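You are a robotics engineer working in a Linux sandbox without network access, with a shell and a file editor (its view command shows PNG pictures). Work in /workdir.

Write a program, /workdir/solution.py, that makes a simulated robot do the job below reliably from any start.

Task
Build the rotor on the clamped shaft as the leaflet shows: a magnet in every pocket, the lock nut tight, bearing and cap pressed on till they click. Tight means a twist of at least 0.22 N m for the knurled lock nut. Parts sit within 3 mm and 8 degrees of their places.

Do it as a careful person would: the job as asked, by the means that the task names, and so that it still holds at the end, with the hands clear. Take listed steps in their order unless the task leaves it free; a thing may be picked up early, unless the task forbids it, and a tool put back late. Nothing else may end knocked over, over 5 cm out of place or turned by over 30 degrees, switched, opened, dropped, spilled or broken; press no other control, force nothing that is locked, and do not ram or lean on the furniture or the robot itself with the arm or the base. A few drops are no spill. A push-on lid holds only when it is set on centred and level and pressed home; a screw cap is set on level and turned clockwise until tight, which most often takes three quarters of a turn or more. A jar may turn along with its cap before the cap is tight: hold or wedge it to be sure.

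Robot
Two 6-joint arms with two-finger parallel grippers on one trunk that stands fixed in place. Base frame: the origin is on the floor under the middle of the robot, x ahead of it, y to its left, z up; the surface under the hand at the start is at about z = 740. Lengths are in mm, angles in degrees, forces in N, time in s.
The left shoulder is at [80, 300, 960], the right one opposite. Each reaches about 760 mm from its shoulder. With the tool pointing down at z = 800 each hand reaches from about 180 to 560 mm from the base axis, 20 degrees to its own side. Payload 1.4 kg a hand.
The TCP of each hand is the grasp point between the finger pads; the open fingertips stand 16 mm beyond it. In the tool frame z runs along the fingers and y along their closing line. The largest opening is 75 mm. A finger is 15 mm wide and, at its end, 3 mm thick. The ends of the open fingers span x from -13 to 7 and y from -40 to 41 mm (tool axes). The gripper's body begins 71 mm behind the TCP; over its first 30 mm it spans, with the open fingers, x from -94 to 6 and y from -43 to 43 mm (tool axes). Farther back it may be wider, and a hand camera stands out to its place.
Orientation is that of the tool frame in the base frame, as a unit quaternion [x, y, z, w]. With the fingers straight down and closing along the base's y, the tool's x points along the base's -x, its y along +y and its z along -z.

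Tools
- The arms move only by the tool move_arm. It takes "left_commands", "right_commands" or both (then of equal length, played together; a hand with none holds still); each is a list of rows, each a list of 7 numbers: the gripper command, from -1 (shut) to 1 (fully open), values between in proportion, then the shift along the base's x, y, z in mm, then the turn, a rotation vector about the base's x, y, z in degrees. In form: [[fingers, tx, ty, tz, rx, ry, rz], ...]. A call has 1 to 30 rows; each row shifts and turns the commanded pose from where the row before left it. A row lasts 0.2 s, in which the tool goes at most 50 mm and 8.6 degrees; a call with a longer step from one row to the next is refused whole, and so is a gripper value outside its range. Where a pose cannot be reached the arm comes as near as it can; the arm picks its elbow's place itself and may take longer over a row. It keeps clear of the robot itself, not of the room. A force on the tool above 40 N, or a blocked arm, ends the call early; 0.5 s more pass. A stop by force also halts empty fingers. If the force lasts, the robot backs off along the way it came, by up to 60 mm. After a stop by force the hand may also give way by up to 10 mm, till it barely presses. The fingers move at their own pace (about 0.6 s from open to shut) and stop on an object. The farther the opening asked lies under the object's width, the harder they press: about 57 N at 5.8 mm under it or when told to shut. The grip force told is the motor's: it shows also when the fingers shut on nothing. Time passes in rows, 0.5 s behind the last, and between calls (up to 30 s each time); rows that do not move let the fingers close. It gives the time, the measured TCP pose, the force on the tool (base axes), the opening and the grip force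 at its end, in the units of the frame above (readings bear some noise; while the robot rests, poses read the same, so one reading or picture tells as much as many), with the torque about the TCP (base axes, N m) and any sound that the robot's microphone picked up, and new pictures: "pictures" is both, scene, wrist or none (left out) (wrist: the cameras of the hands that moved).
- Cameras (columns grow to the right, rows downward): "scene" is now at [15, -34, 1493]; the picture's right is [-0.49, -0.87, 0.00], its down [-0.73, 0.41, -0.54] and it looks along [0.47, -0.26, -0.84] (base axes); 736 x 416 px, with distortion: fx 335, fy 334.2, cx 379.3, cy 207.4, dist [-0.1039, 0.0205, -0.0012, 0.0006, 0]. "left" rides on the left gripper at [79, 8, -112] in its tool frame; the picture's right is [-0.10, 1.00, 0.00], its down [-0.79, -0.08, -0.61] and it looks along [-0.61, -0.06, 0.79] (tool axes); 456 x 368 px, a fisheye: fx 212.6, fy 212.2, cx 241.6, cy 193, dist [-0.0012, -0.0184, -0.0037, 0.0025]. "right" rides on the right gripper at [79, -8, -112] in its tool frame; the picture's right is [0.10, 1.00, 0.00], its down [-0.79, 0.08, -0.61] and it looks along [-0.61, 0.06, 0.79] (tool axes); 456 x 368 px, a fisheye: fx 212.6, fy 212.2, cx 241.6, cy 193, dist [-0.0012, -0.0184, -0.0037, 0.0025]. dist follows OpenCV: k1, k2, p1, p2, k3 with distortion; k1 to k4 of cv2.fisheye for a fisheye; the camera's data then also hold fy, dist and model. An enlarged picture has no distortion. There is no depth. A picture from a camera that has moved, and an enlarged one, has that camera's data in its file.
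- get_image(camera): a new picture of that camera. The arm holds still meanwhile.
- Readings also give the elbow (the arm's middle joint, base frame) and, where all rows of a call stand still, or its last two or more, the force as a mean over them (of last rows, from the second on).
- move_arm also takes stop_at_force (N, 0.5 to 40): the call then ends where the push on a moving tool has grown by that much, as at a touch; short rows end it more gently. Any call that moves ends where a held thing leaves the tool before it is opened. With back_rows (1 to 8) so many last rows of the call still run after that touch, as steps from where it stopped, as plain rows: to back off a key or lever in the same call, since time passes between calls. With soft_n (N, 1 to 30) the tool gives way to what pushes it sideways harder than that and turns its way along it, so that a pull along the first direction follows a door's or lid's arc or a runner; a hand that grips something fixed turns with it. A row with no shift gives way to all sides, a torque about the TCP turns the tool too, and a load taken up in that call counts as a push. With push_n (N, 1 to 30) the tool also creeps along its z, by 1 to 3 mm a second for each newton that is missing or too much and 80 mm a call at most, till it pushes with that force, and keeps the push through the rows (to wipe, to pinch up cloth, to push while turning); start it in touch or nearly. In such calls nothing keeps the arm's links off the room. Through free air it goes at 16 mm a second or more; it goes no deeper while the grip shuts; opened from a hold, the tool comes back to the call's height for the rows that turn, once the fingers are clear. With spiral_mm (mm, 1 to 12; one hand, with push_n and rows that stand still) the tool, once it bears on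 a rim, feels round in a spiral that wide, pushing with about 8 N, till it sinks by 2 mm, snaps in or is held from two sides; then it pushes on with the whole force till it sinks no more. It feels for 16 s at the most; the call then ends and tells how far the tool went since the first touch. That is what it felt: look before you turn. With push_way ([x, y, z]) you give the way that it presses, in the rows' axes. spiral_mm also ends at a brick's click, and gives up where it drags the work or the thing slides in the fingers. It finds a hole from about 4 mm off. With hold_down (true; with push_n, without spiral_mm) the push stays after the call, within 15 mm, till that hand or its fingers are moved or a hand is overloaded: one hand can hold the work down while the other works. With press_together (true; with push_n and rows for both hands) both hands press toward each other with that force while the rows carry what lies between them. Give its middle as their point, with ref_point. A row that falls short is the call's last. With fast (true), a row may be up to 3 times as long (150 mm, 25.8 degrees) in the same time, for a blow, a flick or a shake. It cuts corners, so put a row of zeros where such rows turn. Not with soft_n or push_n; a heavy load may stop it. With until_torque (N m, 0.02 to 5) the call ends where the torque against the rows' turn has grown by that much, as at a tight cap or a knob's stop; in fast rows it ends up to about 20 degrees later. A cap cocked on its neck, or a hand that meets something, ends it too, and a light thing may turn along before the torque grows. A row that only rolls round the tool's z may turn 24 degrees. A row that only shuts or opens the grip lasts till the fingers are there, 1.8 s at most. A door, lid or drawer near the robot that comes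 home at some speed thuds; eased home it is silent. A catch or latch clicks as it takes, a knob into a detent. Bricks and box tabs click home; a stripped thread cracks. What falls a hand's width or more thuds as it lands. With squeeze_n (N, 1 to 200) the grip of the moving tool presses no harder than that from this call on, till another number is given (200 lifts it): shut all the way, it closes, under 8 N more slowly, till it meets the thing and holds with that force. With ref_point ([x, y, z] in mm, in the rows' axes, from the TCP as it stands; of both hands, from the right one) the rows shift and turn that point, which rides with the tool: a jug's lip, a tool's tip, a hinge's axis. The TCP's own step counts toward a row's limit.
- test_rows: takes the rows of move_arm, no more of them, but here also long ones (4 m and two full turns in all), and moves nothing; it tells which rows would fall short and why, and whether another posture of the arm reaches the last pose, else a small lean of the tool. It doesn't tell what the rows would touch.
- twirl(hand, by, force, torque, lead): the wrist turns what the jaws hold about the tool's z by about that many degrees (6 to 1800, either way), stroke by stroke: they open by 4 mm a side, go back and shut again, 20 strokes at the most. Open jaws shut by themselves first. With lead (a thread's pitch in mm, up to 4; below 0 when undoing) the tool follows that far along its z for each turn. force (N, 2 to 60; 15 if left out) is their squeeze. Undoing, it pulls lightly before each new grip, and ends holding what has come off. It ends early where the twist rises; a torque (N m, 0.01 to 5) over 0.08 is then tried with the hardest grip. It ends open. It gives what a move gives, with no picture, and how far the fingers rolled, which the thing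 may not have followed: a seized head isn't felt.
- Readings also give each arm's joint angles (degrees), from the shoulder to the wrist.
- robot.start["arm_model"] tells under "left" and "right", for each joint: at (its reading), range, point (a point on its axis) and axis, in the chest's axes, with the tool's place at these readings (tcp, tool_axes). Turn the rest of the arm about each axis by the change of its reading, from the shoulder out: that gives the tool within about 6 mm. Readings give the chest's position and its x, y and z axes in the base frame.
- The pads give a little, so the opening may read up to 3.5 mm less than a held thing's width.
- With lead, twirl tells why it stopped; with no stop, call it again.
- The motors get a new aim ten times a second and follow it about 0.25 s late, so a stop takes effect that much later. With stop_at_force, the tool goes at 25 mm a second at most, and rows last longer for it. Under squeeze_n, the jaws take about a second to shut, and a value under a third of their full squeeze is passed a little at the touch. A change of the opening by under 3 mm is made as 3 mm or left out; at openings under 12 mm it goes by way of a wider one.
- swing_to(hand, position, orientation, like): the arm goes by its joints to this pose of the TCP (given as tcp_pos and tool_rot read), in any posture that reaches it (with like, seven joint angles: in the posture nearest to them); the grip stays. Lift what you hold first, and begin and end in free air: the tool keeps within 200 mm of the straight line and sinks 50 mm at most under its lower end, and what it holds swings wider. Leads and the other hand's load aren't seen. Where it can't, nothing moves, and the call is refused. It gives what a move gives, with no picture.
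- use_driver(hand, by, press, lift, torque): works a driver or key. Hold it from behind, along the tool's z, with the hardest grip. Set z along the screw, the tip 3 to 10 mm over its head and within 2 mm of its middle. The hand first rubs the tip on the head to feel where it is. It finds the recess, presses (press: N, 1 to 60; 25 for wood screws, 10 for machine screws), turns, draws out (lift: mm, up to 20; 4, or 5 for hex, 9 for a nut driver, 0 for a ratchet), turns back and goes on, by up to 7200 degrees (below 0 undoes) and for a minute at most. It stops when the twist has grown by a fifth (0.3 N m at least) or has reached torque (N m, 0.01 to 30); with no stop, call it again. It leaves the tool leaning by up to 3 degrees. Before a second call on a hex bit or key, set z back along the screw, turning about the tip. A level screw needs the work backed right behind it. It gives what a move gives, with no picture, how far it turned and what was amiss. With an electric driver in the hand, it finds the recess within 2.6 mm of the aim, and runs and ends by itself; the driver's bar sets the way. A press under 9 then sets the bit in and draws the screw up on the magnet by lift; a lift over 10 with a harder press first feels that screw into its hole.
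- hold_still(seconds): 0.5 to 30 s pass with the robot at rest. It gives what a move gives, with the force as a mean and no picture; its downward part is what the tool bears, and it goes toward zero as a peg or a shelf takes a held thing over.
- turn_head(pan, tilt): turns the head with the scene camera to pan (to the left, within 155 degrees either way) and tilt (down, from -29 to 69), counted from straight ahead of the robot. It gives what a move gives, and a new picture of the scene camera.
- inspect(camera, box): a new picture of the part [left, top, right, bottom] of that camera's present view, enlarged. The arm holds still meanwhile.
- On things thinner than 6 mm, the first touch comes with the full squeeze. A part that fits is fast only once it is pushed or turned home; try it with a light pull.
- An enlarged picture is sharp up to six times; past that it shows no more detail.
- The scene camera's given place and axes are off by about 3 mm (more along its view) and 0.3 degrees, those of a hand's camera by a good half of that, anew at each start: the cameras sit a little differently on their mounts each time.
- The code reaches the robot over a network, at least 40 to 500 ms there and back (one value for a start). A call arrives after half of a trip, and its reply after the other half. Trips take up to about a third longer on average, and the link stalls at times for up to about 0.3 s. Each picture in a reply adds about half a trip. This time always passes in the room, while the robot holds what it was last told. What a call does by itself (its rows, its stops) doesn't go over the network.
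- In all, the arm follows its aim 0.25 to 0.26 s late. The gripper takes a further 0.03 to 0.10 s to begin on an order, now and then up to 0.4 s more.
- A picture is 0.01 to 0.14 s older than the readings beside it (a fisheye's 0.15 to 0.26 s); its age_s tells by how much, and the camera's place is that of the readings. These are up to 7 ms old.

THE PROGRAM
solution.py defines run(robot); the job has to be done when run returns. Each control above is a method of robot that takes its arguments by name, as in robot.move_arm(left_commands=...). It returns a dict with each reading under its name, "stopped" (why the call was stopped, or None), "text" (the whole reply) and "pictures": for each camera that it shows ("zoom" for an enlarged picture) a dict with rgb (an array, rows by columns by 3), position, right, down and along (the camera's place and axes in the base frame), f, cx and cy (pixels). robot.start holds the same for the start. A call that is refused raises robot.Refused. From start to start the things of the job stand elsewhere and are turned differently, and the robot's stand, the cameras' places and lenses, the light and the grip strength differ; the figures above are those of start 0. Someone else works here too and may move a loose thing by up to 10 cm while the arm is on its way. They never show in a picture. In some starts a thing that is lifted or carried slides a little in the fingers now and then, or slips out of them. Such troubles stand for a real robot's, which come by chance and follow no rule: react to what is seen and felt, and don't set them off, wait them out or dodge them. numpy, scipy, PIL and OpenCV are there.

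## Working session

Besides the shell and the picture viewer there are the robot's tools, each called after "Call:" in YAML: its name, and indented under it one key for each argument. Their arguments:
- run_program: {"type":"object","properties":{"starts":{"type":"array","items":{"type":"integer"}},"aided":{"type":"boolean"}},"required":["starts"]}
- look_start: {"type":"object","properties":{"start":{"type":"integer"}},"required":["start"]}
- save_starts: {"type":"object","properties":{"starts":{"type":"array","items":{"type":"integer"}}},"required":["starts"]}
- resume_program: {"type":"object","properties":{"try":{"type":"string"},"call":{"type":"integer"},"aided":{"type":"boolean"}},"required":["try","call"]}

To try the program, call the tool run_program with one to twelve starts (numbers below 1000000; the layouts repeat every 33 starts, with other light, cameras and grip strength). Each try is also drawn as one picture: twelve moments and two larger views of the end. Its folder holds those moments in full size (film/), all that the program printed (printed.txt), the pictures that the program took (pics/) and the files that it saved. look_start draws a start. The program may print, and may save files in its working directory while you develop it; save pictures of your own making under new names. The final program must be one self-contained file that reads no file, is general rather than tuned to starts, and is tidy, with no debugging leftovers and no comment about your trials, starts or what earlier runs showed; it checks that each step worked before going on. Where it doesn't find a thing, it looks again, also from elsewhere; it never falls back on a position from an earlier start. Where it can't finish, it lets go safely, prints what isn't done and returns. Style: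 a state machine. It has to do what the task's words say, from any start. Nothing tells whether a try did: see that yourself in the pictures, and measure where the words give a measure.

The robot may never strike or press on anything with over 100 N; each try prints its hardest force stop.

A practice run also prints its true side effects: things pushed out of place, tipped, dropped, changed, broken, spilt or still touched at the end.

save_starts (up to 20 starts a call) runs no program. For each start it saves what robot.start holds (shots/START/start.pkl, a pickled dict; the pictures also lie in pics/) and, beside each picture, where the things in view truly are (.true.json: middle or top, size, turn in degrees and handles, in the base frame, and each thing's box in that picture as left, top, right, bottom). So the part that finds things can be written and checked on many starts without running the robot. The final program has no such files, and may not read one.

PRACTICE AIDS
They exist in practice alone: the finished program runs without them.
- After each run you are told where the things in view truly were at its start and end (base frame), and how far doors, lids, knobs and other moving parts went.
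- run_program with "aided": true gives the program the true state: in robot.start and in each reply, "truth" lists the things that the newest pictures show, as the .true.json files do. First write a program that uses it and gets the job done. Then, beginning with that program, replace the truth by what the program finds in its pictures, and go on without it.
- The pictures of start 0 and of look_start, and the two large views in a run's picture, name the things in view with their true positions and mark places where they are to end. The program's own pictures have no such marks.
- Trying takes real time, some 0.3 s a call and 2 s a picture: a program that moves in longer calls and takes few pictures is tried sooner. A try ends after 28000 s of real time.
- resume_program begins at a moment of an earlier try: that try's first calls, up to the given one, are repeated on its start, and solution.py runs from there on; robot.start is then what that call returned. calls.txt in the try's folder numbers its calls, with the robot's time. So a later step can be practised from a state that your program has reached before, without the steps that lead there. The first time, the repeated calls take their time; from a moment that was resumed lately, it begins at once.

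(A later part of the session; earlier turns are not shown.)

```bash
cd /workdir; cat src/p6_bench.py
```

```text
# ------------------------------------------------------------------ planning
# A grip table holds a cost for each arm, lean and facing; it is infinite where that grip cannot be had.

LEANS = np.r_[-30, -20, -10:56:5]
FACINGS = np.arange(0, 360, 10)
HOVER = 40.0
RELAY_COST = 5.0
RESCUE_PLAY = 9
LANDING = np.array([0.3, 5.5, 0.0])  # where a magnet's leading corner is set down in its pocket
FLANGE, SHOULDER, THREAD, SEAT, TIP = 44.0, 104.5, 121.5, 132.5, 141.5
SHAFT_STEPS = [(23.8, 22), (14, FLANGE), (9, SHOULDER), (6, THREAD), (5, SEAT), (3, TIP)]


def grip_pose(kind, facing, lean):
    """The tool's pose in the frame of a part that it grips near its fingertips."""
    corner = 6.5 * (abs(np.sin(np.radians(lean))) + np.cos(np.radians(lean)))
    return tool_pose([0, 0, kind.grip + corner], facing, lean) @ shift(z=-10)


def gap_between(points, cylinders):
    """The least gap between points and upright cylinders; it is told up to 20 mm."""
    low, high = points.min(0) - 20, points.max(0) + 20
    near = (np.maximum(low[:2] - cylinders[:, :2], cylinders[:, :2] - high[:2]).max(1) < cylinders[:, 2])
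    cylinders = cylinders[near & (cylinders[:, 3] > low[2])]
    points = points[points[:, 2] < cylinders[:, 3].max(initial=0) + 20]
    aside = np.hypot(points[:, :1] - cylinders[:, 0], points[:, 1:2] - cylinders[:, 1]) - cylinders[:, 2]
    return np.maximum(aside, points[:, 2:] - cylinders[:, 3]).min(initial=20.0)


class Entry:
    """How a magnet is tipped, away from the shaft and endways, so that one corner goes first into its pocket."""

    def __init__(self, grip, end):
        self.tips, self.depth = ((16, 12), 12) if MAGNET.width(grip) < 9 else ((12, 7), 7)
        self.mirror = np.array([1, end, 1])
        self.corner = self.mirror * [2.5, 9, 0]

    def pose(self, corner=(2.5, 9, 0), tipped=1.0):
        """The magnet in its pocket's frame, with that corner at the given point."""
        return (shift(*self.mirror * corner) @ rot_y(self.tips[0] * tipped)
                @ rot_x(-self.mirror[1] * self.tips[1] * tipped) @ shift(*-self.corner))


class Thing:
    """A loose part. A magnet that has not been moved yet has a slot, which is its pose in the tray's frame."""

    def __init__(self, kind, pose, slot=None):
        self.kind, self.pose, self.slot, self.relays = kind, pose, slot, 0

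    @property
    def middle(self):
        return self.kind.middle(self.pose)

    @property
    def fallen(self):
        return tilt_of(self.pose) > (12 if self.kind is MAGNET else 35)

    def cylinder(self):
        corners = self.kind.corners(self.pose)
        return [*self.middle[:2], np.hypot(*(corners - self.middle)[:, :2].T).max(), corners[:, 2].max()]


class Place:
    """Where a part is to go: its kind, the height of the stack before it, and a magnet's pocket."""

    def __init__(self, kind, stack, pocket=None):
        self.kind, self.stack, self.pocket = kind, stack, pocket


class Move:
    """A thing's way to its place, or to a spot on the bench from where another grip takes it on."""

    def __init__(self, cost, arm, grip, thing, place, relay):
        self.cost, self.arm, self.grip, self.thing, self.place, self.relay = cost, arm, grip, thing, place, relay
        self.tries, self.checks, self.seated_grip, self.at_pocket = 0, 0, None, False


class Bench:
    """What stands on the bench, as upright cylinders, and the leaflet as a wall that leans back."""

    def __init__(self, head, plate):
        self.head, self.plate = head, plate
        self.things, self.pegs, self.tray, self.misses = [], [], [], []
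        self.stack = FLANGE
        view = head.view
        x, y = np.meshgrid(np.arange(view.width), np.arange(view.height))
        corner, right, down = (view.on_level(pixel, TABLE) for pixel in ([0, 0], [1, 0], [0, 1]))
        front = [(point - pos(plate)) @ plate[:3, 0] for point in (corner, right, down)]
        wall = head.beyond & (front[0] + x * (front[1] - front[0]) + y * (front[2] - front[0]) < -100)
        self.wall = (cv2.distanceTransform((~wall).astype(np.uint8), cv2.DIST_L2, 3)
                     - cv2.distanceTransform(wall.astype(np.uint8), cv2.DIST_L2, 3))

    def rotor(self, stack):
        """Rows of x, y, radius and top."""
        steps = SHAFT_STEPS + [(CORE.radius, stack)] * (stack > FLANGE)
        return np.array([[*pos(self.plate)[:2], radius, TABLE + top] for radius, top in steps])

    def set_tray(self, pose):
        rows = [(x, y, 30, 6) for x in (-30, 30) for y in range(-63, 64, 42)]
        rows += [(x, y, radius, 14) for x, radius in ((-57, 10), (0, 8), (57, 10)) for y in range(-84, 85, 7)]
        rows += [(x, y, 3, 14) for x in range(-48, 49, 4) for y in (-91, 91)]
        self.tray = [[*apply(pose, [x, y, 0])[:2], radius, TABLE + top] for x, y, radius, top in rows]

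    def cylinders(self, stack, without=None, berth=5.0):
        rows = [[*apply(self.plate, [x, y, 0])[:2], 22, TABLE + 12]
                for x in range(-32, 33, 32) for y in range(-42, 43, 28)]
        rows += [thing.cylinder() for thing in self.things if thing is not without]
        rows += [[*shoulder(side)[:2], 85, 1100] for side in (1, -1)]
        return np.vstack([self.rotor(stack) + [0, 0, berth, 0.6 * berth], rows + self.pegs + self.tray])

    def hulls(self):
        """Points round each known thing and each step of the rotor."""
        hulls = [thing.kind.corners(thing.pose) for thing in self.things]
        for (x, y, radius, top), low in zip(self.rotor(self.stack), [10, 22, FLANGE, SHOULDER, THREAD, SEAT, FLANGE]):
            hulls.append(np.vstack([ring(radius, z, ANY, 0)[:, :3] + [x, y, 0] for z in (TABLE + low, top)]))
        return [np.vstack([hull + 3 * way for way in (*np.eye(3), *-np.eye(3))]) for hull in hulls]

    def clearance(self, tool, hand, cylinders, floor):
        """The least gap of the hand's points. The fingertips may touch what is no higher than floor."""
        view, points, tips = self.head.view, apply(tool, hand), hand[:, 2] > 5
        at = view.pixels(np.c_[points[:, :2], np.full(len(points), TABLE)]).astype(int)
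        wall = self.wall[np.clip(at[:, 1], 0, view.height - 1), np.clip(at[:, 0], 0, view.width - 1)]
        return min(gap_between(points[tips], cylinders[cylinders[:, 3] > floor]), gap_between(points[~tips], cylinders),
                   (wall + 0.15 * (points[:, 2] - TABLE)).min(), points[~tips, 2].min() - TABLE + 1)

    def unhidden(self, eye, points, stack):
        """Whether the rotor leaves the view of all these points free."""
        rays = np.linspace(np.tile(eye, (len(points), 1)), points, 40)[:-1].reshape(-1, 3)
        return gap_between(rays, self.rotor(stack)) > 0

    def in_sight(self, eye, kind, pose, stack):
        return self.unhidden(eye, apply(pose, ring(0.8 * kind.radius, kind.height, ANY, 0, 6)[:, :3]), stack)

    def awkwardness(self, arm, tools, opening=None, cylinders=None, least=3.0, floor=TABLE):
        """The cost of a row of tool poses. The last is the highest, and the hand must be able to come down to it."""
        if arm.margin(tools[-1]) < 2:
            return np.inf
        margin, above = min(map(arm.margin, tools)), arm.column(tools[-1], 50.0)
        if margin < 2 or any(tool is None for tool in above):
            return np.inf
        cost = (max(0, 15 - margin) / 5) ** 2
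        if cylinders is None:
            return cost
        hand = hand_points(opening, arm.side)
        firsts = [raised(tool, -sink) for tool in (tools[0], forward(arm.side, arm.joints_for(tools[0])))
                  for sink in (0, 8)]
        depths = [trunk_depth(tool, hand) for tool in firsts + tools[1:]]
        if max(depths[:4]) > 2 or max(depths) > 30:
            return np.inf
        gap = min(self.clearance(tool, hand, cylinders, floor) for tool in tools + above)
        return cost + max(depths) / 3 + max(0, 4 * least + 5 - gap) / 3 if gap >= least else np.inf

    def resting_cost(self, arm, kind, pose, grip, stack, thing=None):
        """The cost of taking a part from the bench, or of standing it there."""
        tools = [pose @ grip, raised(pose @ grip, HOVER)]
        cost = self.awkwardness(arm, tools, kind.opening, self.cylinders(stack, thing))
        if np.isfinite(cost):
            eye = pos(tools[1] @ arm.mount)
            cost += 8 * (not self.in_sight(eye, kind, pose, stack)) + behind_trunk(eye, pos(pose)) / 3
            tips = apply(tools[0], [[x, way * kind.opening / 2, 16] for x in (-5, 6.5) for way in (1, -1)])
            cost += max(0.0, kind.corners(pose)[:, 2].min() - tips[:, 2].min() - 4) + self.distrust(tools[0])
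        return cost

    def distrust(self, tool):
        """The added cost of a grip like one that has failed."""
        return 6 * sum(np.abs(step_between(miss, tool)).max() < 18 for miss in self.misses)

    def lookouts(self, arms, point, distances=(100, 140, 180), offset=0):
        """An arm, and two poses from which its camera sees a point from different sides; or None."""
        pairs, cylinders = [], self.cylinders(self.stack)
        for arm in arms:
            views = []
            for turn in range(offset - 110, 111, 20):
                for distance, lean in itertools.product(distances, (10, 25, 40)):
                    view = tool_pose(point, arm.radial(point) + turn, lean) @ shift(z=-distance)
                    cost, eye = self.awkwardness(arm, [view], 75, cylinders, 8.0), pos(view @ arm.mount)
                    if np.isfinite(cost):
                        hidden = behind_trunk(eye, point) / 6 + sum(not self.unhidden(eye, [point + aside], self.stack)
                                                                    for aside in ring(9, 4, ANY, 0, 4)[:, :3])
                        views.append((cost / 2 + distance / 40 + lean / 20 + 3 * hidden, unit(eye - point), view))
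            for (cost, ray, view), (more, other_ray, other) in itertools.combinations(views, 2):
                apart = np.degrees(np.arccos(min(ray @ other_ray, 1.0)))
                pairs.append((cost + more + max(0.0, 42 - apart) / 3, arm, [view, other]))
        return min(pairs, key=lambda pair: pair[0])[1:] if pairs else None

    def viewpoint(self, arm, thing, grip):
        """A pose over a thing from which to look at it. A magnet is best made out where its face shows."""
        if thing.fallen:
            lookouts = self.lookouts([arm], thing.middle)
            if lookouts is None:
                raise Setback("the %s cannot be looked at" % thing.kind.name)
            return lookouts[1][0]
        if thing.kind is not MAGNET:
            return raised(thing.pose @ grip, HOVER)
        over, ways = raised(thing.pose @ grip, 75), []
        if MAGNET.width(grip) < 9:
            ways = [[raised(thing.pose @ rot_z(part * turn) @ grip, 75) for part in (0.3, 0.6, 1)]
                    for turn in (45, -45, 30, -30)]
        elif abs(unit(pos(inv(thing.pose) @ over @ arm.mount))[0]) < 0.2:
            ways = [[shift(*-ahead * unit(over[:3, 0] * [1, 1, 0])) @ over] for ahead in (70, 50)]
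        for views in ways:
            eye = pos(views[-1] @ arm.mount)
            if (np.isfinite(self.awkwardness(arm, views, MAGNET.opening, self.cylinders(self.stack), 6.0))
                    and self.in_sight(eye, MAGNET, thing.pose, self.stack) and not behind_trunk(eye, thing.middle)):
                return views[-1]
        return arm.within_reach(over)

    def seat_of(self, place):
        """A magnet's pose over its pocket, or any other part's pose on the stack."""
        if place.kind is MAGNET:
            return self.plate @ rot_z(60 * place.pocket) @ shift(POCKET_RADIUS, 0, place.stack)
        return self.plate @ shift(z=place.stack)

    def entries(self, arm, place, grip):
        """The ways to bring a magnet into its pocket as (cost, entry), the cheapest first."""
        options = []
        for entry in (Entry(grip, 1), Entry(grip, -1)):
            stations = (shift(z=-entry.depth), entry.pose((2.5, 9, -4), 0.5), entry.pose((2.5, 9, -2)),
                        entry.pose(LANDING + 12 * UP), shift(z=20))
            tools = [self.seat_of(place) @ station @ grip for station in stations]
            options.append((self.awkwardness(arm, tools, MAGNET.width(grip), self.rotor(place.stack), 1.0), entry))
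        return sorted(options, key=lambda option: option[0])

    def placing_cost(self, arm, place, grip):
        """The cost of bringing a part to its place; grip is the tool's pose in that place's frame."""
        seat = self.seat_of(place)
        if place.kind is MAGNET:
            return self.entries(arm, place, grip)[0][0] + self.distrust(seat @ grip)
        turns = (30, -30, 0) if place.kind is NUT else (0,)
        tools = [seat @ rot_z(turn) @ grip for turn in turns]
        return self.awkwardness(arm, tools + [raised(tools[-1], TIP + 14 - place.stack)]) + self.distrust(tools[-1])

    def free_spots(self, arms, count):
        """Places on the bare bench that are well clear and easy for the arms to reach."""
        room = cv2.distanceTransform((~self.head.covered).astype(np.uint8), cv2.DIST_L2, 3)
        cylinders, scored = self.cylinders(TIP), []
        for x in range(250, 620, 12):
            for y in range(-500, 560, 12):
                column, row = self.head.view.pixels([x, y, TABLE])[0].astype(int)
                gaps = np.hypot(cylinders[:, 0] - x, cylinders[:, 1] - y) - cylinders[:, 2]
                clear = min(room[row, column], gaps.min())
                reach = [np.hypot(*([x, y] - shoulder(arm.side)[:2])) for arm in arms]
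                if clear > 36:
                    strain = sum(max(r - 450, 340 - r, 0) for r in reach)
                    scored.append((min(clear, 65) + 0.4 * min(gaps[0], 140) - 0.5 * strain, upright([x, y, TABLE])))
        return [pose for _, pose in strongest(scored, 60)[:count]]


class Planner:
    """Pairs the things of a kind with their places, and picks arms and grips."""

    def __init__(self, bench, arms, kind):
        self.bench, self.arms, self.kind = bench, arms, kind
        self.tables = {}

    def table(self, key, cost, facings=FACINGS):
        if key not in self.tables:
            costs = np.full((len(self.arms), len(LEANS), len(FACINGS)), np.inf)
            for index in np.ndindex(costs.shape):
                arm, lean, facing = self.arms[index[0]], LEANS[index[1]], FACINGS[index[2]]
                if facing in facings:
                    costs[index] = cost(arm, grip_pose(self.kind, facing, lean))
            self.tables[key] = costs
        return self.tables[key]

    @property
    def facings(self):
        """A magnet is gripped squarely, by its faces or by its edges."""
        return (0, 90, 180, 270) if self.kind is MAGNET else FACINGS

    def resting(self, pose, stack, thing=None):
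        costs = self.table((pose.tobytes(), stack), lambda arm, grip: self.bench.resting_cost(
            arm, self.kind, pose, grip, stack, thing), self.facings if thing else FACINGS)
        return costs + (((LEANS - 10) / 30) ** 2)[:, None]

    def placing(self, place):
        costs = self.table(place, lambda arm, grip: self.bench.placing_cost(arm, place, grip), self.facings)
        return costs + (((LEANS - 10) / 15) ** 2 + 6 * (LEANS > 35))[:, None]

    def join(self, start, goal):
        """The cheapest grip that serves two tables: cost, arm and grip."""
        costs = start + np.min([np.roll(goal, turn // 10, axis=2) for turn in range(0, 360, self.kind.symmetry)], 0)
        arm, lean, facing = np.unravel_index(costs.argmin(), costs.shape)
        return costs.min(), self.arms[arm], grip_pose(self.kind, FACINGS[facing], LEANS[lean])

    def spots(self):
        if "spots" not in self.tables:
            self.tables["spots"] = [spot for arms in ([self.arms], [[arm] for arm in self.arms]) for some in arms
                                    for spot in self.bench.free_spots(some, len(some))]
        return self.tables["spots"]

    def stops(self, place):
        """Poses on the bench from which a part can be taken on to its place: (cost from there, pose, grip table)."""
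        if ("stops", place) not in self.tables:
            stops = self.tables["stops", place] = []
            for spot in self.spots():
                for yaw in range(0, self.kind.symmetry, 10):
                    there, later = (np.roll(self.resting(spot, stack), -yaw // 10, axis=2)
                                    for stack in (self.bench.stack, place.stack))
                    later = np.where(np.isin(FACINGS, self.facings), later, np.inf)
                    stops.append((min(self.join(later, self.placing(place))[0], 99.0), spot @ rot_z(yaw), there))
        return self.tables["stops", place]

    def stop_for(self, arm, grip, place):
        """The best pose on the bench for a part that is held with this grip."""
        options = [(onward + self.bench.resting_cost(arm, self.kind, pose @ rot_z(turn), grip, self.bench.stack),
                    pose @ rot_z(turn))
                   for onward, pose, _ in self.stops(place) for turn in range(0, 360, self.kind.symmetry)]
        return min([(np.inf, None)] + options, key=lambda option: option[0])[1]

    def move_for(self, thing, place):
        moves = [Move(*self.join(self.resting(thing.pose, place.stack, thing), self.placing(place)),
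                      thing, place, False)]
        toll = RELAY_COST * (1 + 2 * thing.relays)
        if moves[0].cost > toll + 2:
            for onward, _, there in self.stops(place):
                cost, arm, grip = self.join(self.resting(thing.pose, self.bench.stack, thing), there)
                moves.append(Move(cost + toll + (onward if onward < 99 else np.inf), arm, grip, thing, place, True))
        return min(moves, key=lambda move: move.cost)

    def moves(self, places, due=None):
        """The cheapest set of moves that fills the places, or those of its moves that fill the ones that are due."""
        things = [thing for thing in self.bench.things if thing.kind is self.kind and not thing.fallen]
        places = [place for place in places if place.kind is self.kind]
        moves = [[self.move_for(thing, place) for place in places] for thing in things]
        costs = np.reshape([move.cost - 200 * (move.place in (due or ())) if np.isfinite(move.cost) else 99.0
                            for row in moves for move in row], (len(things), len(places)))
        moves = [moves[row][column] for row, column in zip(*linear_sum_assignment(costs))]
        return [move for move in moves if due is None or move.place in due]


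class Rescue:
    """Plans for a fallen part. It is gripped across a level line, turned about that line and set down again.

    Where no such turn brings it upright, it is first laid down where one does.
    """

    def __init__(self, bench, arms, thing):
        self.bench, self.arms, self.thing, self.kind = bench, arms, thing, thing.kind
        self.cylinders = bench.cylinders(bench.stack, thing, 1.0)
        self.spots = [spot for some in (arms, arms[:1], arms[1:]) for spot in bench.free_spots(some, 3)]
        self.onward = {}

    def grips(self, pose):
        """Rows of (cost, grip); those of a row differ only in depth, the deepest first."""
        kind, lowest = self.kind, self.kind.corners(pose)[:, 2].min()
        if kind is MAGNET:
            lines = [(pose[:3, k], along * pose[:3, 2]) for k in (0, 1) for along in (0, 6, -6)] + [(pose[:3, 2], 0)]
        elif abs(pose[2, 2]) > 0.9:
            lines = [(rot_z(way)[:3, 0], 0) for way in range(0, 180, 30)]
        else:
            lines = [(unit(np.cross(pose[:3, 2], UP)), 0)]
        for (axis, aside), way, lean in itertools.product(lines, (1, -1), (-35, -25, -10, 5, 20, 35, 45, 50)):
            point = kind.middle(pose) + aside
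            if abs(axis[2]) < 0.6:
                frame = make_pose(level_frame(way * axis, UP), point)
                tool = tool_pose([0, 0, 0], 0, lean) @ shift(-np.clip(lean / 4, -5, 6.5), 0, -16.5)
                cost = 15 * abs(axis[2]) + ((lean - 10) / 30) ** 2 + np.linalg.norm(aside) / 6
                deepest = min(8.0, point[2] - lowest)
                yield [(cost + max(0.0, 2.5 - depth) * 2 + (deepest - depth) / 3,
                        inv(pose) @ frame @ raised(tool, -depth)) for depth in np.arange(deepest, 0.4, -1.5)]

    def picks(self, pose, righting=False):
        """The grips that an arm can take, as (cost, arm, grip)."""
        picks, floor = [], self.kind.corners(pose)[:, 2].min() + 4
        for row in filter(None, self.grips(pose)):
            if righting and not any(stands for stands, _ in self.rests(row[0][1])):
                continue
            for arm, opening in ((arm, self.kind.width(row[0][1]) + RESCUE_PLAY) for arm in self.arms):
                if arm.margin(pose @ row[0][1]) > 2:
                    picks.append(min(((cost + self.bench.distrust(pose @ grip) + 2 * self.bench.awkwardness(
                        arm, [pose @ grip, raised(pose @ grip, HOVER)], opening, self.cylinders, 0.5, floor), arm, grip)
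                                      for cost, grip in row), key=lambda pick: pick[0]))
        return [pick for pick in picks if np.isfinite(pick[0])]

    def rests(self, grip):
        """How the part can be set down with a grip: whether it then stands, and its turn.

        A round part may be let go aslant, as it drops onto its face.
        """
        kind, across, rests = self.kind, grip[:3, 1], []
        axes = np.eye(3) if kind is MAGNET else [UP] + [unit(np.cross(UP, across))] * (kind is CAP)
        for up in [*axes, *np.negative(axes)]:
            if abs(up @ across) < 0.3 and not (kind is CAP and up[2] < -0.9):
                turn, stands = make_pose(level_frame(across, up).T, np.zeros(3)), abs(up[2]) > 0.9
                lean = np.degrees(np.arctan2(-up @ grip[:3, 0], -up @ grip[:3, 2]))
                slant = np.clip(lean - np.clip(lean, -20, 30), -25, 25) * (stands and kind is not MAGNET)
                if -43 < lean - slant < 56:
                    rests.append((stands, rot_y(slant) @ turn))
        return rests

    def rest_for(self, arm, grip):
        """The best pose on the bench for the part that is held with this grip, as (cost, pose)."""
        kind, options = self.kind, [(np.inf, None)]
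        for (stands, turn), spot, yaw in itertools.product(self.rests(grip), self.spots, range(0, 360, 20)):
            pose = kind.grounded(spot @ rot_z(yaw) @ turn @ shift(z=-kind.height / 2))
            cost = self.bench.awkwardness(arm, [pose @ grip, raised(pose @ grip, HOVER)], kind.opening, self.cylinders)
            if np.isfinite(cost) and not stands:
                key = (*pos(spot), *np.round(pose[:3, 2] * (1 if kind is CAP else np.sign(pose[0, 2])), 1),
                       round(abs(pose[2, 0])) * (kind is MAGNET))
                if key not in self.onward:
                    self.onward[key] = min([pick[0] for pick in self.picks(pose, True)], default=np.inf)
                cost += RELAY_COST + self.onward[key]
            options.append((cost, pose))
        return min(options, key=lambda option: option[0])

    def move(self):
        best = Move(np.inf, None, None, self.thing, None, True)
        picks = [(cost + 2 * RELAY_COST * (not any(stands for stands, _ in self.rests(grip))), cost, arm, grip)
                 for cost, arm, grip in self.picks(self.thing.pose)]
        for least, cost, arm, grip in sorted(picks, key=lambda pick: pick[0])[:16]:
            if least < best.cost:
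                cost += self.rest_for(arm, grip)[0]
                best = min(best, Move(cost, arm, grip, self.thing, None, True), key=lambda move: move.cost)
        return best


def leaflet_order():
    """The places, in the order in which the leaflet fills them."""
    places, stack = [], FLANGE
    for kind in (DISC, CORE, CORE, DISC, NUT, BEARING, CAP):
        places.append(Place(kind, stack))
        stack = {NUT: THREAD, BEARING: SEAT}.get(kind, stack + kind.height)
        if kind is CORE:
            places += [Place(MAGNET, stack, pocket) for pocket in range(6)]
    return places
```

```bash
cd /workdir; sed -n 1,420p src/p7_job.py
```

```text
# ------------------------------------------------------------------- the job

TIGHT = 0.6
PATIENCE = 9
NUT_LEANS = (25, 15, 35, 5, 45)
# Where a magnet's leading corner is aimed in its pocket, how far the magnet is still tipped, and the force on it.
PUSHES = [(1.5, 6.5, 1, (0.5, 0.5, -2.5)), (2.5, 9, 1, (1.5, 1, -3)), (2.5, 9, 1, (2, 2.5, -3)),
          (2.5, 9, 0.5, (1, 2.5, -3)), (2.5, 9, 0, (0, 1.5, -3.5)), (2.5, 9, 0, (0, 0, -4)),
          (2.5, 9, 0, (-2, -2, -3)), (2.5, 9, 0, (2, -2, -3)), (2.5, 9, 0, (-2, 2.5, -3)), (2.5, 9, 0, (0, 0, -4))]


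class Job:
    """A state machine: each state is a method that returns the next state, or None at the end."""

    def __init__(self, robot):
        self.robot = robot
        self.arms = [Arm(robot, 1), Arm(robot, -1)]
        self.head = Head(robot)
        self.todo = leaflet_order()
        self.bench = self.tray = self.arm = self.move = self.held = self.base = self.top = None
        self.resume = self.lost_at = self.trouble = None
        self.leads, self.maybes, self.doubted, self.gaps = [], [], [], []
        self.ready = self.arranged = self.looked_behind = False
        self.strokes = self.setbacks = 0

    def step(self, state):
        """Runs a state. After a setback the robot recovers, unless too many have come in a row."""
        try:
            return state()
        except Exception as trouble:
            note("SETBACK", trouble if isinstance(trouble, Setback) else "CRASH " + __import__("traceback").format_exc()[-700:])
            self.setbacks, self.trouble = self.setbacks + 1, str(trouble)
            if state == self.give_up:
                return None
            return self.recover if self.setbacks <= PATIENCE else self.give_up

    @property
    def kind(self):
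        return self.move.thing.kind

    @property
    def plate(self):
        return self.bench.plate

    # ---- moving between places

    def come_over(self, arm, tool):
        """Brings the hand to a pose by way of the free air over it."""
        if self.arm is not arm:
            self.clear_view()
        self.arm = arm
        column = arm.column(tool)[::-1]
        arm.move(*arm.route(arm.pose(), column[0]), *column, tool, speed=200.0, rest=1)

    def withdraw(self):
        self.arm.move(*[pose for pose in self.arm.column(self.arm.pose()) if pose is not None], speed=120.0)

    def rise(self, height):
        """Brings the fingertips up to a height over the bench, in steps that the hand must be seen to follow."""
        arm = self.arm
        for step in (12, 25, 100):
            step = min(step, TABLE + height - apply(arm.pose(), [0, 0, 16])[2])
            if step > 2:
                before = arm.pose()[2, 3]
                arm.lift(step, speed=max(30.0, 1.5 * step))
                if arm.pose()[2, 3] < before + step - 12:
                    arm.relax()
                    raise Setback("the %s hand is caught" % arm.name)

    def clear_view(self):
        if self.arm is not None:
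            self.arm.sag[:] = 0
            self.arm.travel(self.arm.parking())
        self.arm = None

    def part_pose(self):
        """Where the held part is."""
        return self.arm.pose() @ self.held

    def tool_for(self, pose):
        return pose @ inv(self.held)

    def holding(self):
        return self.held is not None and self.arm.holds(self.kind.width(inv(self.held)))

    # ---- states: finding things

    def start(self):
        """Finds the shaft and the parts, and lets each arm learn its errors from the shaft's plate."""
        for arm in self.arms:
            arm.swing(arm.parking())
        self.head.aim()
        for pan in (-8, 8, 0):
            self.head.survey()
            plate = self.head.find_plate()
            note("plate", plate.share)
            if plate.share > 0.45:
                break
            self.head.aim(pan)
        else:
            raise Setback("the shaft is not to be seen")
        self.bench = Bench(self.head, plate.pose)
        self.first_stock()
        fit_arms = []
        for arm in self.arms:
            self.arm = arm
            fit_arms += [arm] * arm.calibrate(self.plate)
            self.clear_view()
        if not fit_arms:
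            raise Setback("the hand cameras do not see the shaft's plate")
        self.arms, self.ready = fit_arms, True
        return self.hunt

    def lacking(self):
        """The kinds of which fewer parts are known than are still needed."""
        kinds = [place.kind for place in self.todo]
        known = [thing.kind for thing in self.bench.things]
        return [kind for kind in dict.fromkeys(kinds) if known.count(kind) < kinds.count(kind)]

    def vacant(self, point, room):
        return all(np.linalg.norm(thing.middle - point) > room for thing in self.bench.things)

    def forget(self, thing):
        """Strikes a thing off the stock. It leaves a gap, and whatever shows there later has to be examined."""
        self.bench.things.remove(thing)
        self.doubted.append(thing.middle)
        self.gaps = [gap for gap in self.gaps if np.linalg.norm(gap - thing.middle) > 20] + [thing.middle]

    def first_stock(self):
        bench = self.bench
        for kind in (CORE, DISC, BEARING, CAP, NUT):
            for score, pose in self.head.scan(kind, 5):
                apart = np.hypot(*(pos(pose) - pos(self.plate))[:2])
                if kind in self.lacking() and apart > 45 and self.vacant(pos(pose), 32):
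                    match = find_part(self.head.close_up(pos(pose), kind.radius + 25), kind, pose, 6, rise=0.5)
                    note("stock", kind.name, score, match.share, match.pose)
                    if match.share + score > 1.0:
                        bench.things.append(Thing(kind, match.pose))
        bench.pegs = [[*thing.middle[:2], 14, TABLE + 22] for thing in bench.things if thing.kind is DISC]
        bench.things += [Thing(MAGNET, None, shift(*slot) @ shift(z=MAGNET.rest)) for slot in TRAY_SLOTS]
        self.sight_tray()

    def sight_tray(self):
        """Finds the tray, and with it the magnets that stand in its slots."""
        self.tray = self.head.find_tray(self.tray)
        self.bench.set_tray(self.tray)
        for thing in self.bench.things:
            if thing.slot is not None:
                thing.pose = self.tray @ thing.slot
        note("tray", self.tray)

    def take_stock(self):
        """Looks the bench over again, and forgets the things that are not where they were."""
        self.head.survey()
        note("overview", shot=self.head.view)
        bench, eye = self.bench, pos(self.head.view.pose)
        bench.things = [thing for thing in bench.things if thing.slot is not None
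                        or not bench.unhidden(eye, thing.kind.corners(thing.pose), bench.stack)
                        or self.head.still_sees(thing.kind, thing.pose)]
        if any(place.kind is MAGNET for place in self.todo):
            self.sight_tray()
        return self.hunt

    def hunt(self):
        """Lists where lost parts may be: wherever the head sees something like them, and on the rotor."""
        self.leads, self.maybes, self.looked_behind = [], [], False
        for kind in self.lacking():
            points = patches(self.head.view, kind, self.bench.hulls(), self.head.beyond)
            if kind is not MAGNET:
                likely = [kind.middle(pose) for score, pose in self.head.scan(kind, 4) if score > 0.4]
                likely = [point for point in likely if self.vacant(point, 25)]
                points = likely + [point for point in points if all(np.linalg.norm(point - at) > 25 for at in likely)]
            points += [gap for gap in self.gaps if gap[0] < TRUNK_HIDES and self.vacant(gap, 15)]
            self.leads += [(kind, [point], 16) for point in points]
        if self.lost_at is not None and self.kind in self.lacking():
            first = np.hypot(*(self.lost_at - pos(self.plate))[:2]) < 45
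            self.leads = self.rotor_leads() + self.leads if first else self.leads + self.rotor_leads()
        note("leads", [(kind.name, points[0].round().tolist()) for kind, points, _ in self.leads])
        return self.follow_lead

    def rotor_leads(self):
        if self.kind is not MAGNET:
            heights = np.arange(self.todo[0].stack, TIP + 4, 12) + self.kind.height / 2
            return [(self.kind, [apply(self.plate, [0, 0, height]) for height in heights], 10)]
        points = [apply(self.plate @ rot_z(way), [19, 0, self.bench.stack + 7]) for way in range(0, 360, 72)]
        return [(MAGNET, [point], 15) for point in sorted(points, key=lambda at: np.linalg.norm(at - self.lost_at))]

    def follow_lead(self):
        """Looks at the next likely place from two sides with a hand camera."""
        self.leads = [lead for lead in self.leads if lead[0] in self.lacking()]
        if not self.leads:
            return self.look_behind if self.lacking() and not self.looked_behind else self.end_hunt
        kind, points, reach = self.leads.pop(0)
        reach += 2 * min(self.setbacks, 5)
        shots = self.look_from_two_sides(points, kind.radius + reach + 8)
        matches = [match for point in points if shots for match in find_fallen(shots, kind, point, reach)]
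        matches += self.in_channel(shots, points[0]) if shots and kind is MAGNET else []
        matches = [match for match in matches if self.may_lie(kind, match.pose)]
        match = max(matches, key=share_of, default=Match(None, 0.0))
        for shot in shots: note("lead%d" % shots.index(shot), kind.name, match.share, match.pose, shot=shot, match=match if matches else None, edges=fallen_edges(kind, shot.eye(match.pose)) if matches else None)
        if match.share < 0.45:
            return self.follow_lead
        pose = kind.squared(match.pose, 6 if kind is MAGNET else 3)
        thing = Thing(kind, turned_to_mark(shots[-1], pose) if kind is CORE else pose)
        merit = match.share - 0.05 * sum(np.linalg.norm(thing.middle - at) < 10 for at in self.doubted)
        if merit > 0.66:
            return self.admit(thing)
        self.maybes.append((merit, thing))
        return self.follow_lead

    def look_from_two_sides(self, points, radius, distances=(100, 140, 180)):
        lookouts, shots = self.bench.lookouts(self.arms, np.mean(points, 0), distances, 7 * self.setbacks % 20), []
        for view in lookouts[1] if lookouts else ():
            self.come_over(lookouts[0], view)
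            shots.append(self.arm.look([point + radius * way for point in points for way in (*np.eye(3), *-np.eye(3))]))
            self.withdraw()
        return shots

    def in_channel(self, shots, point):
        """A list with the match of a magnet that stands in a channel of the tray near this point, if there is one."""
        x, y, _ = apply(inv(self.tray), point)
        if abs(x) > 80 or abs(y) > 100:
            return []
        guess = self.tray @ shift(55 * round(x / 55), y, MAGNET.rest)
        worse, better = sorted((find_part(shot, MAGNET, guess, 16) for shot in shots), key=share_of)
        note("channel", worse.share, better.share, inv(guess) @ worse.pose, inv(guess) @ better.pose)
        agree = np.hypot(*(pos(worse.pose) - pos(better.pose))[:2]) < 5
        return [Match(better.pose, (worse.share + better.share) / 2 + 0.1)] if agree and better.share > 0.7 else []

    def may_lie(self, kind, pose):
        """Whether a part in this pose would be neither a known thing nor sunk in the bench or the rotor."""
        middle, top = kind.middle(pose), self.bench.stack if kind is MAGNET else self.todo[0].stack
        x, y, _ = apply(inv(self.plate), middle)
        floor = top if np.hypot(x, y) < 24 else 9 * (abs(x) < 45 and abs(y) < 55)
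        return (middle[2] > TABLE + floor - 2 and kind.corners(pose)[:, 2].min() > TABLE + min(floor, 9) - 9
                and self.vacant(middle, max(6.0, kind.height / 3)))

    def admit(self, thing):
        """Takes a part that was found into the stock, unless it has dropped into its place by itself."""
        place, off = self.todo[0], pos(inv(self.plate) @ thing.pose)
        if thing.kind is place.kind and thing.kind in (DISC, CORE) and np.hypot(*off[:2]) < 5:
            if place.stack > SHOULDER - 8 and off[2] < SHOULDER + 5:
                self.base = self.plate
                return self.centre_disc
            if abs(off[2] - place.stack) < 4:
                self.complete(place)
                return self.follow_lead
        self.bench.things.append(thing)
        return self.follow_lead

    def look_behind(self):
        """Looks with a hand camera at what the rotor hides from the head."""
        self.looked_behind = True
        away = unit((pos(self.plate) - pos(self.head.view.pose)) * [1, 1, 0])
        point = [*(pos(self.plate) + 55 * away)[:2], TABLE + 8]
        for shot in self.look_from_two_sides([np.array(point)], 75, (180, 210)):
            note("behind", shot=shot)
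            for kind in self.lacking():
                for patch in patches(shot, kind, self.bench.hulls()):
                    if np.linalg.norm(patch - point) < 85 and all(
                            lead[0] is not kind or np.linalg.norm(lead[1][0] - patch) > 15 for lead in self.leads):
                        self.leads.append((kind, [patch], 16))
        return self.follow_lead

    def end_hunt(self):
        """Settles for the best of the doubtful finds, the more readily the more setbacks there have been.

        A magnet that was lost right over its pocket and lies nowhere else has dropped into the pocket.
        """
        self.maybes.sort(key=lambda maybe: maybe[0])
        while self.maybes:
            merit, thing = self.maybes.pop()
            if merit > 0.54 - 0.03 * self.setbacks and thing.kind in self.lacking() and self.vacant(thing.middle, 6):
                return self.admit(thing)
        if self.lost_at is not None and MAGNET in self.lacking() and self.move.at_pocket:
            off = self.lost_at - pos(self.bench.seat_of(self.move.place))
            if np.hypot(*off[:2]) < 12 and off[2] < 35:
                self.complete(self.move.place)
        self.lost_at = None
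        return self.choose

    # ---- states: setbacks

    def recover(self):
        """Frees the hand. It goes on with a part that it still holds; else the bench is looked over again."""
        arm = self.arm
        if arm is not None:
            if self.held is not None and not self.holding():
                self.lost_at, self.held, arm.load = self.kind.middle(self.part_pose()), None, 0.0
                self.gaps.append(np.r_[self.lost_at[:2], TABLE + 8])
            arm.relax()
            if self.holding() and self.move.tries < 6:
                self.move.tries += 1
                if self.move.seated_grip is not None:
                    self.bench.misses.append(self.bench.seat_of(self.move.place) @ self.move.seated_grip)
                self.rise(TIP + 30)
                return self.carry
            if arm.jaws == 0 and arm.width > 1:
                self.let_go(min(arm.width + 8, 75))
            self.rise(TIP + 12)
            self.withdraw()
        if self.resume is not None:
            return self.resume
        self.clear_view()
        return self.take_stock if self.ready else self.start

    def give_up(self):
        """Sets down what the hand holds and takes the hand out of the way."""
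        if self.arm is not None:
            self.arm.relax()
            if self.holding():
                self.rise(TIP + 30)
                self.set_down(self.move.thing.pose)
            self.let_go(min(self.arm.width + 8, 75))
            self.rise(TIP + 12)
            self.withdraw()
        return self.finish

    # ---- states: choosing and picking

    def planner(self, kind):
        return Planner(self.bench, self.arms, kind)

    def due(self):
        """The places that may be filled next."""
        return [place for place in self.todo if (place.kind, place.stack) == (self.todo[0].kind, self.todo[0].stack)]

    def choose(self):
        """Picks the next move. Parts that need a stop on the bench get it early, while the rotor is still low."""
        if not self.todo:
            return self.finish
        moves = [Rescue(self.bench, self.arms, thing).move() for thing in self.bench.things if thing.fallen]
        moves = [move for move in moves if np.isfinite(move.cost)]
        if not moves and not self.arranged:
            moves = [move for kind in (CORE, NUT, BEARING, CAP, DISC)
                     for move in self.planner(kind).moves(self.todo) if move.relay and np.isfinite(move.cost)]
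            self.arranged = not moves
        moves = moves or [move for move in self.planner(self.todo[0].kind).moves(self.todo, self.due())
                          if np.isfinite(move.cost)]
        if not moves:
            for thing in [thing for thing in self.bench.things if thing.fallen]:
                self.forget(thing)
            raise Setback("no %s is to be seen and reached" % self.todo[0].kind.name)
        self.move = move = min(moves, key=lambda move: move.cost)
        note("plan", self.kind.name, move.cost, move.arm.name, move.grip, move.thing.pose, move.place and move.place.pocket, move.relay)
        return self.approach

    def sight_thing(self, thing, reach, rise, least):
        """Corrects a thing's pose by the hand camera. With too few edges in a free view, it is taken to be gone."""
        kind = thing.kind
        shot = self.arm.look_at(thing.middle, kind.radius + reach + 2)
        if thing.fallen:
            _, pose = slide_fallen(shot, kind, thing.pose, reach - 6)
            match = refit_fallen(shot, kind, pose, [1.5, 1.5, 1.5, 1, 1, 1])
            match.pose = shift(*kind.middle(match.pose) - thing.middle) @ thing.pose
        else:
            match = find_part(shot, kind, thing.pose, reach, rise)
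        note("see", kind.name, match.share, inv(thing.pose) @ match.pose, shot=shot, edges=(fallen_edges(kind, shot.eye(match.pose)) if thing.fallen else kind.edges(shot.eye(match.pose))), match=match)
        if match.share < least and not any(behind_trunk(pos(shot.pose), at) for at in kind.corners(thing.pose)):
            self.forget(thing)
            raise Setback("the %s is not where it was" % kind.name)
        if match.share > (0.4 if thing.fallen else 0.55):
            thing.pose = match.pose

    def approach(self):
        """Brings the open hand over the thing, and looks whether it is still there."""
        arm, thing, grip, kind = self.move.arm, self.move.thing, self.move.grip, self.kind
        opening = kind.width(grip) + RESCUE_PLAY if thing.fallen else kind.opening
        if arm.jaws != opening:
            arm.set_jaws(opening)
        arm.sag[:] = 0
        self.bench.misses.append(thing.pose @ grip)
        self.come_over(arm, self.bench.viewpoint(arm, thing, grip))
        least = 0.35 if thing.fallen else 0.55 - 0.03 * self.setbacks
        self.sight_thing(thing, 18 + 2 * self.setbacks, 3.0, least)
        if not self.setbacks and trunk_depth(thing.pose @ grip, hand_points(opening, arm.side)) > 3:
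            self.withdraw()
            return self.choose
        return self.pick

    def pick(self):
        """Grips the thing and lifts it. For a fallen one the fingertips feel down to what it lies on."""
        arm, thing, grip, kind = self.move.arm, self.move.thing, self.move.grip, self.kind
        if thing.fallen:
            self.withdraw()
            self.come_over(arm, raised(thing.pose @ grip, HOVER))
            arm.descend(thing.pose @ grip, (HOVER, 26, 16, 9, 5))
            arm.move(raised(thing.pose @ grip, -4), speed=15.0)
        else:
            if kind is MAGNET:
                arm.move(arm.within_reach(raised(thing.pose @ grip, 75)))
            arm.descend(thing.pose @ grip, (HOVER, 26, 14))
            self.sight_thing(thing, 5, 1.5, 0.25)
            arm.descend(thing.pose @ grip, (6, 0))
        held = inv(arm.pose()) @ thing.pose
        arm.set_jaws(0)
        note("grip", arm.width, shift(*pos(arm.pose()) - pos(thing.pose @ grip)), arm.force)
        self.forget(thing)
        if not arm.holds(kind.width(grip)):
            raise Setback("the grip on the %s missed" % kind.name)
        aside = kind.middle(held)[1]
        self.held, arm.load = shift(y=np.clip(aside, -1.5, 1.5) - aside) @ held, kind.weight
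        arm.lift(30)
        self.withdraw()
        if self.holding():
            self.bench.misses.pop()
            self.gaps.pop()
        return self.carry

    def carry(self):
        """Checks the grip that was really got, and settles where the part goes with it."""
        move, kind, bench = self.move, self.kind, self.bench
        if not self.holding():
            raise Setback("the %s is not in the hand" % kind.name)
        if move.thing.fallen:
            return self.put_down
        self.measure_held()
        if not move.relay and move.tries < (2 if kind is MAGNET else 3):
            options = [(bench.placing_cost(self.arm, place, rot_z(turn) @ inv(self.held))
                        + 4 * (place is not move.place), place, turn)
```

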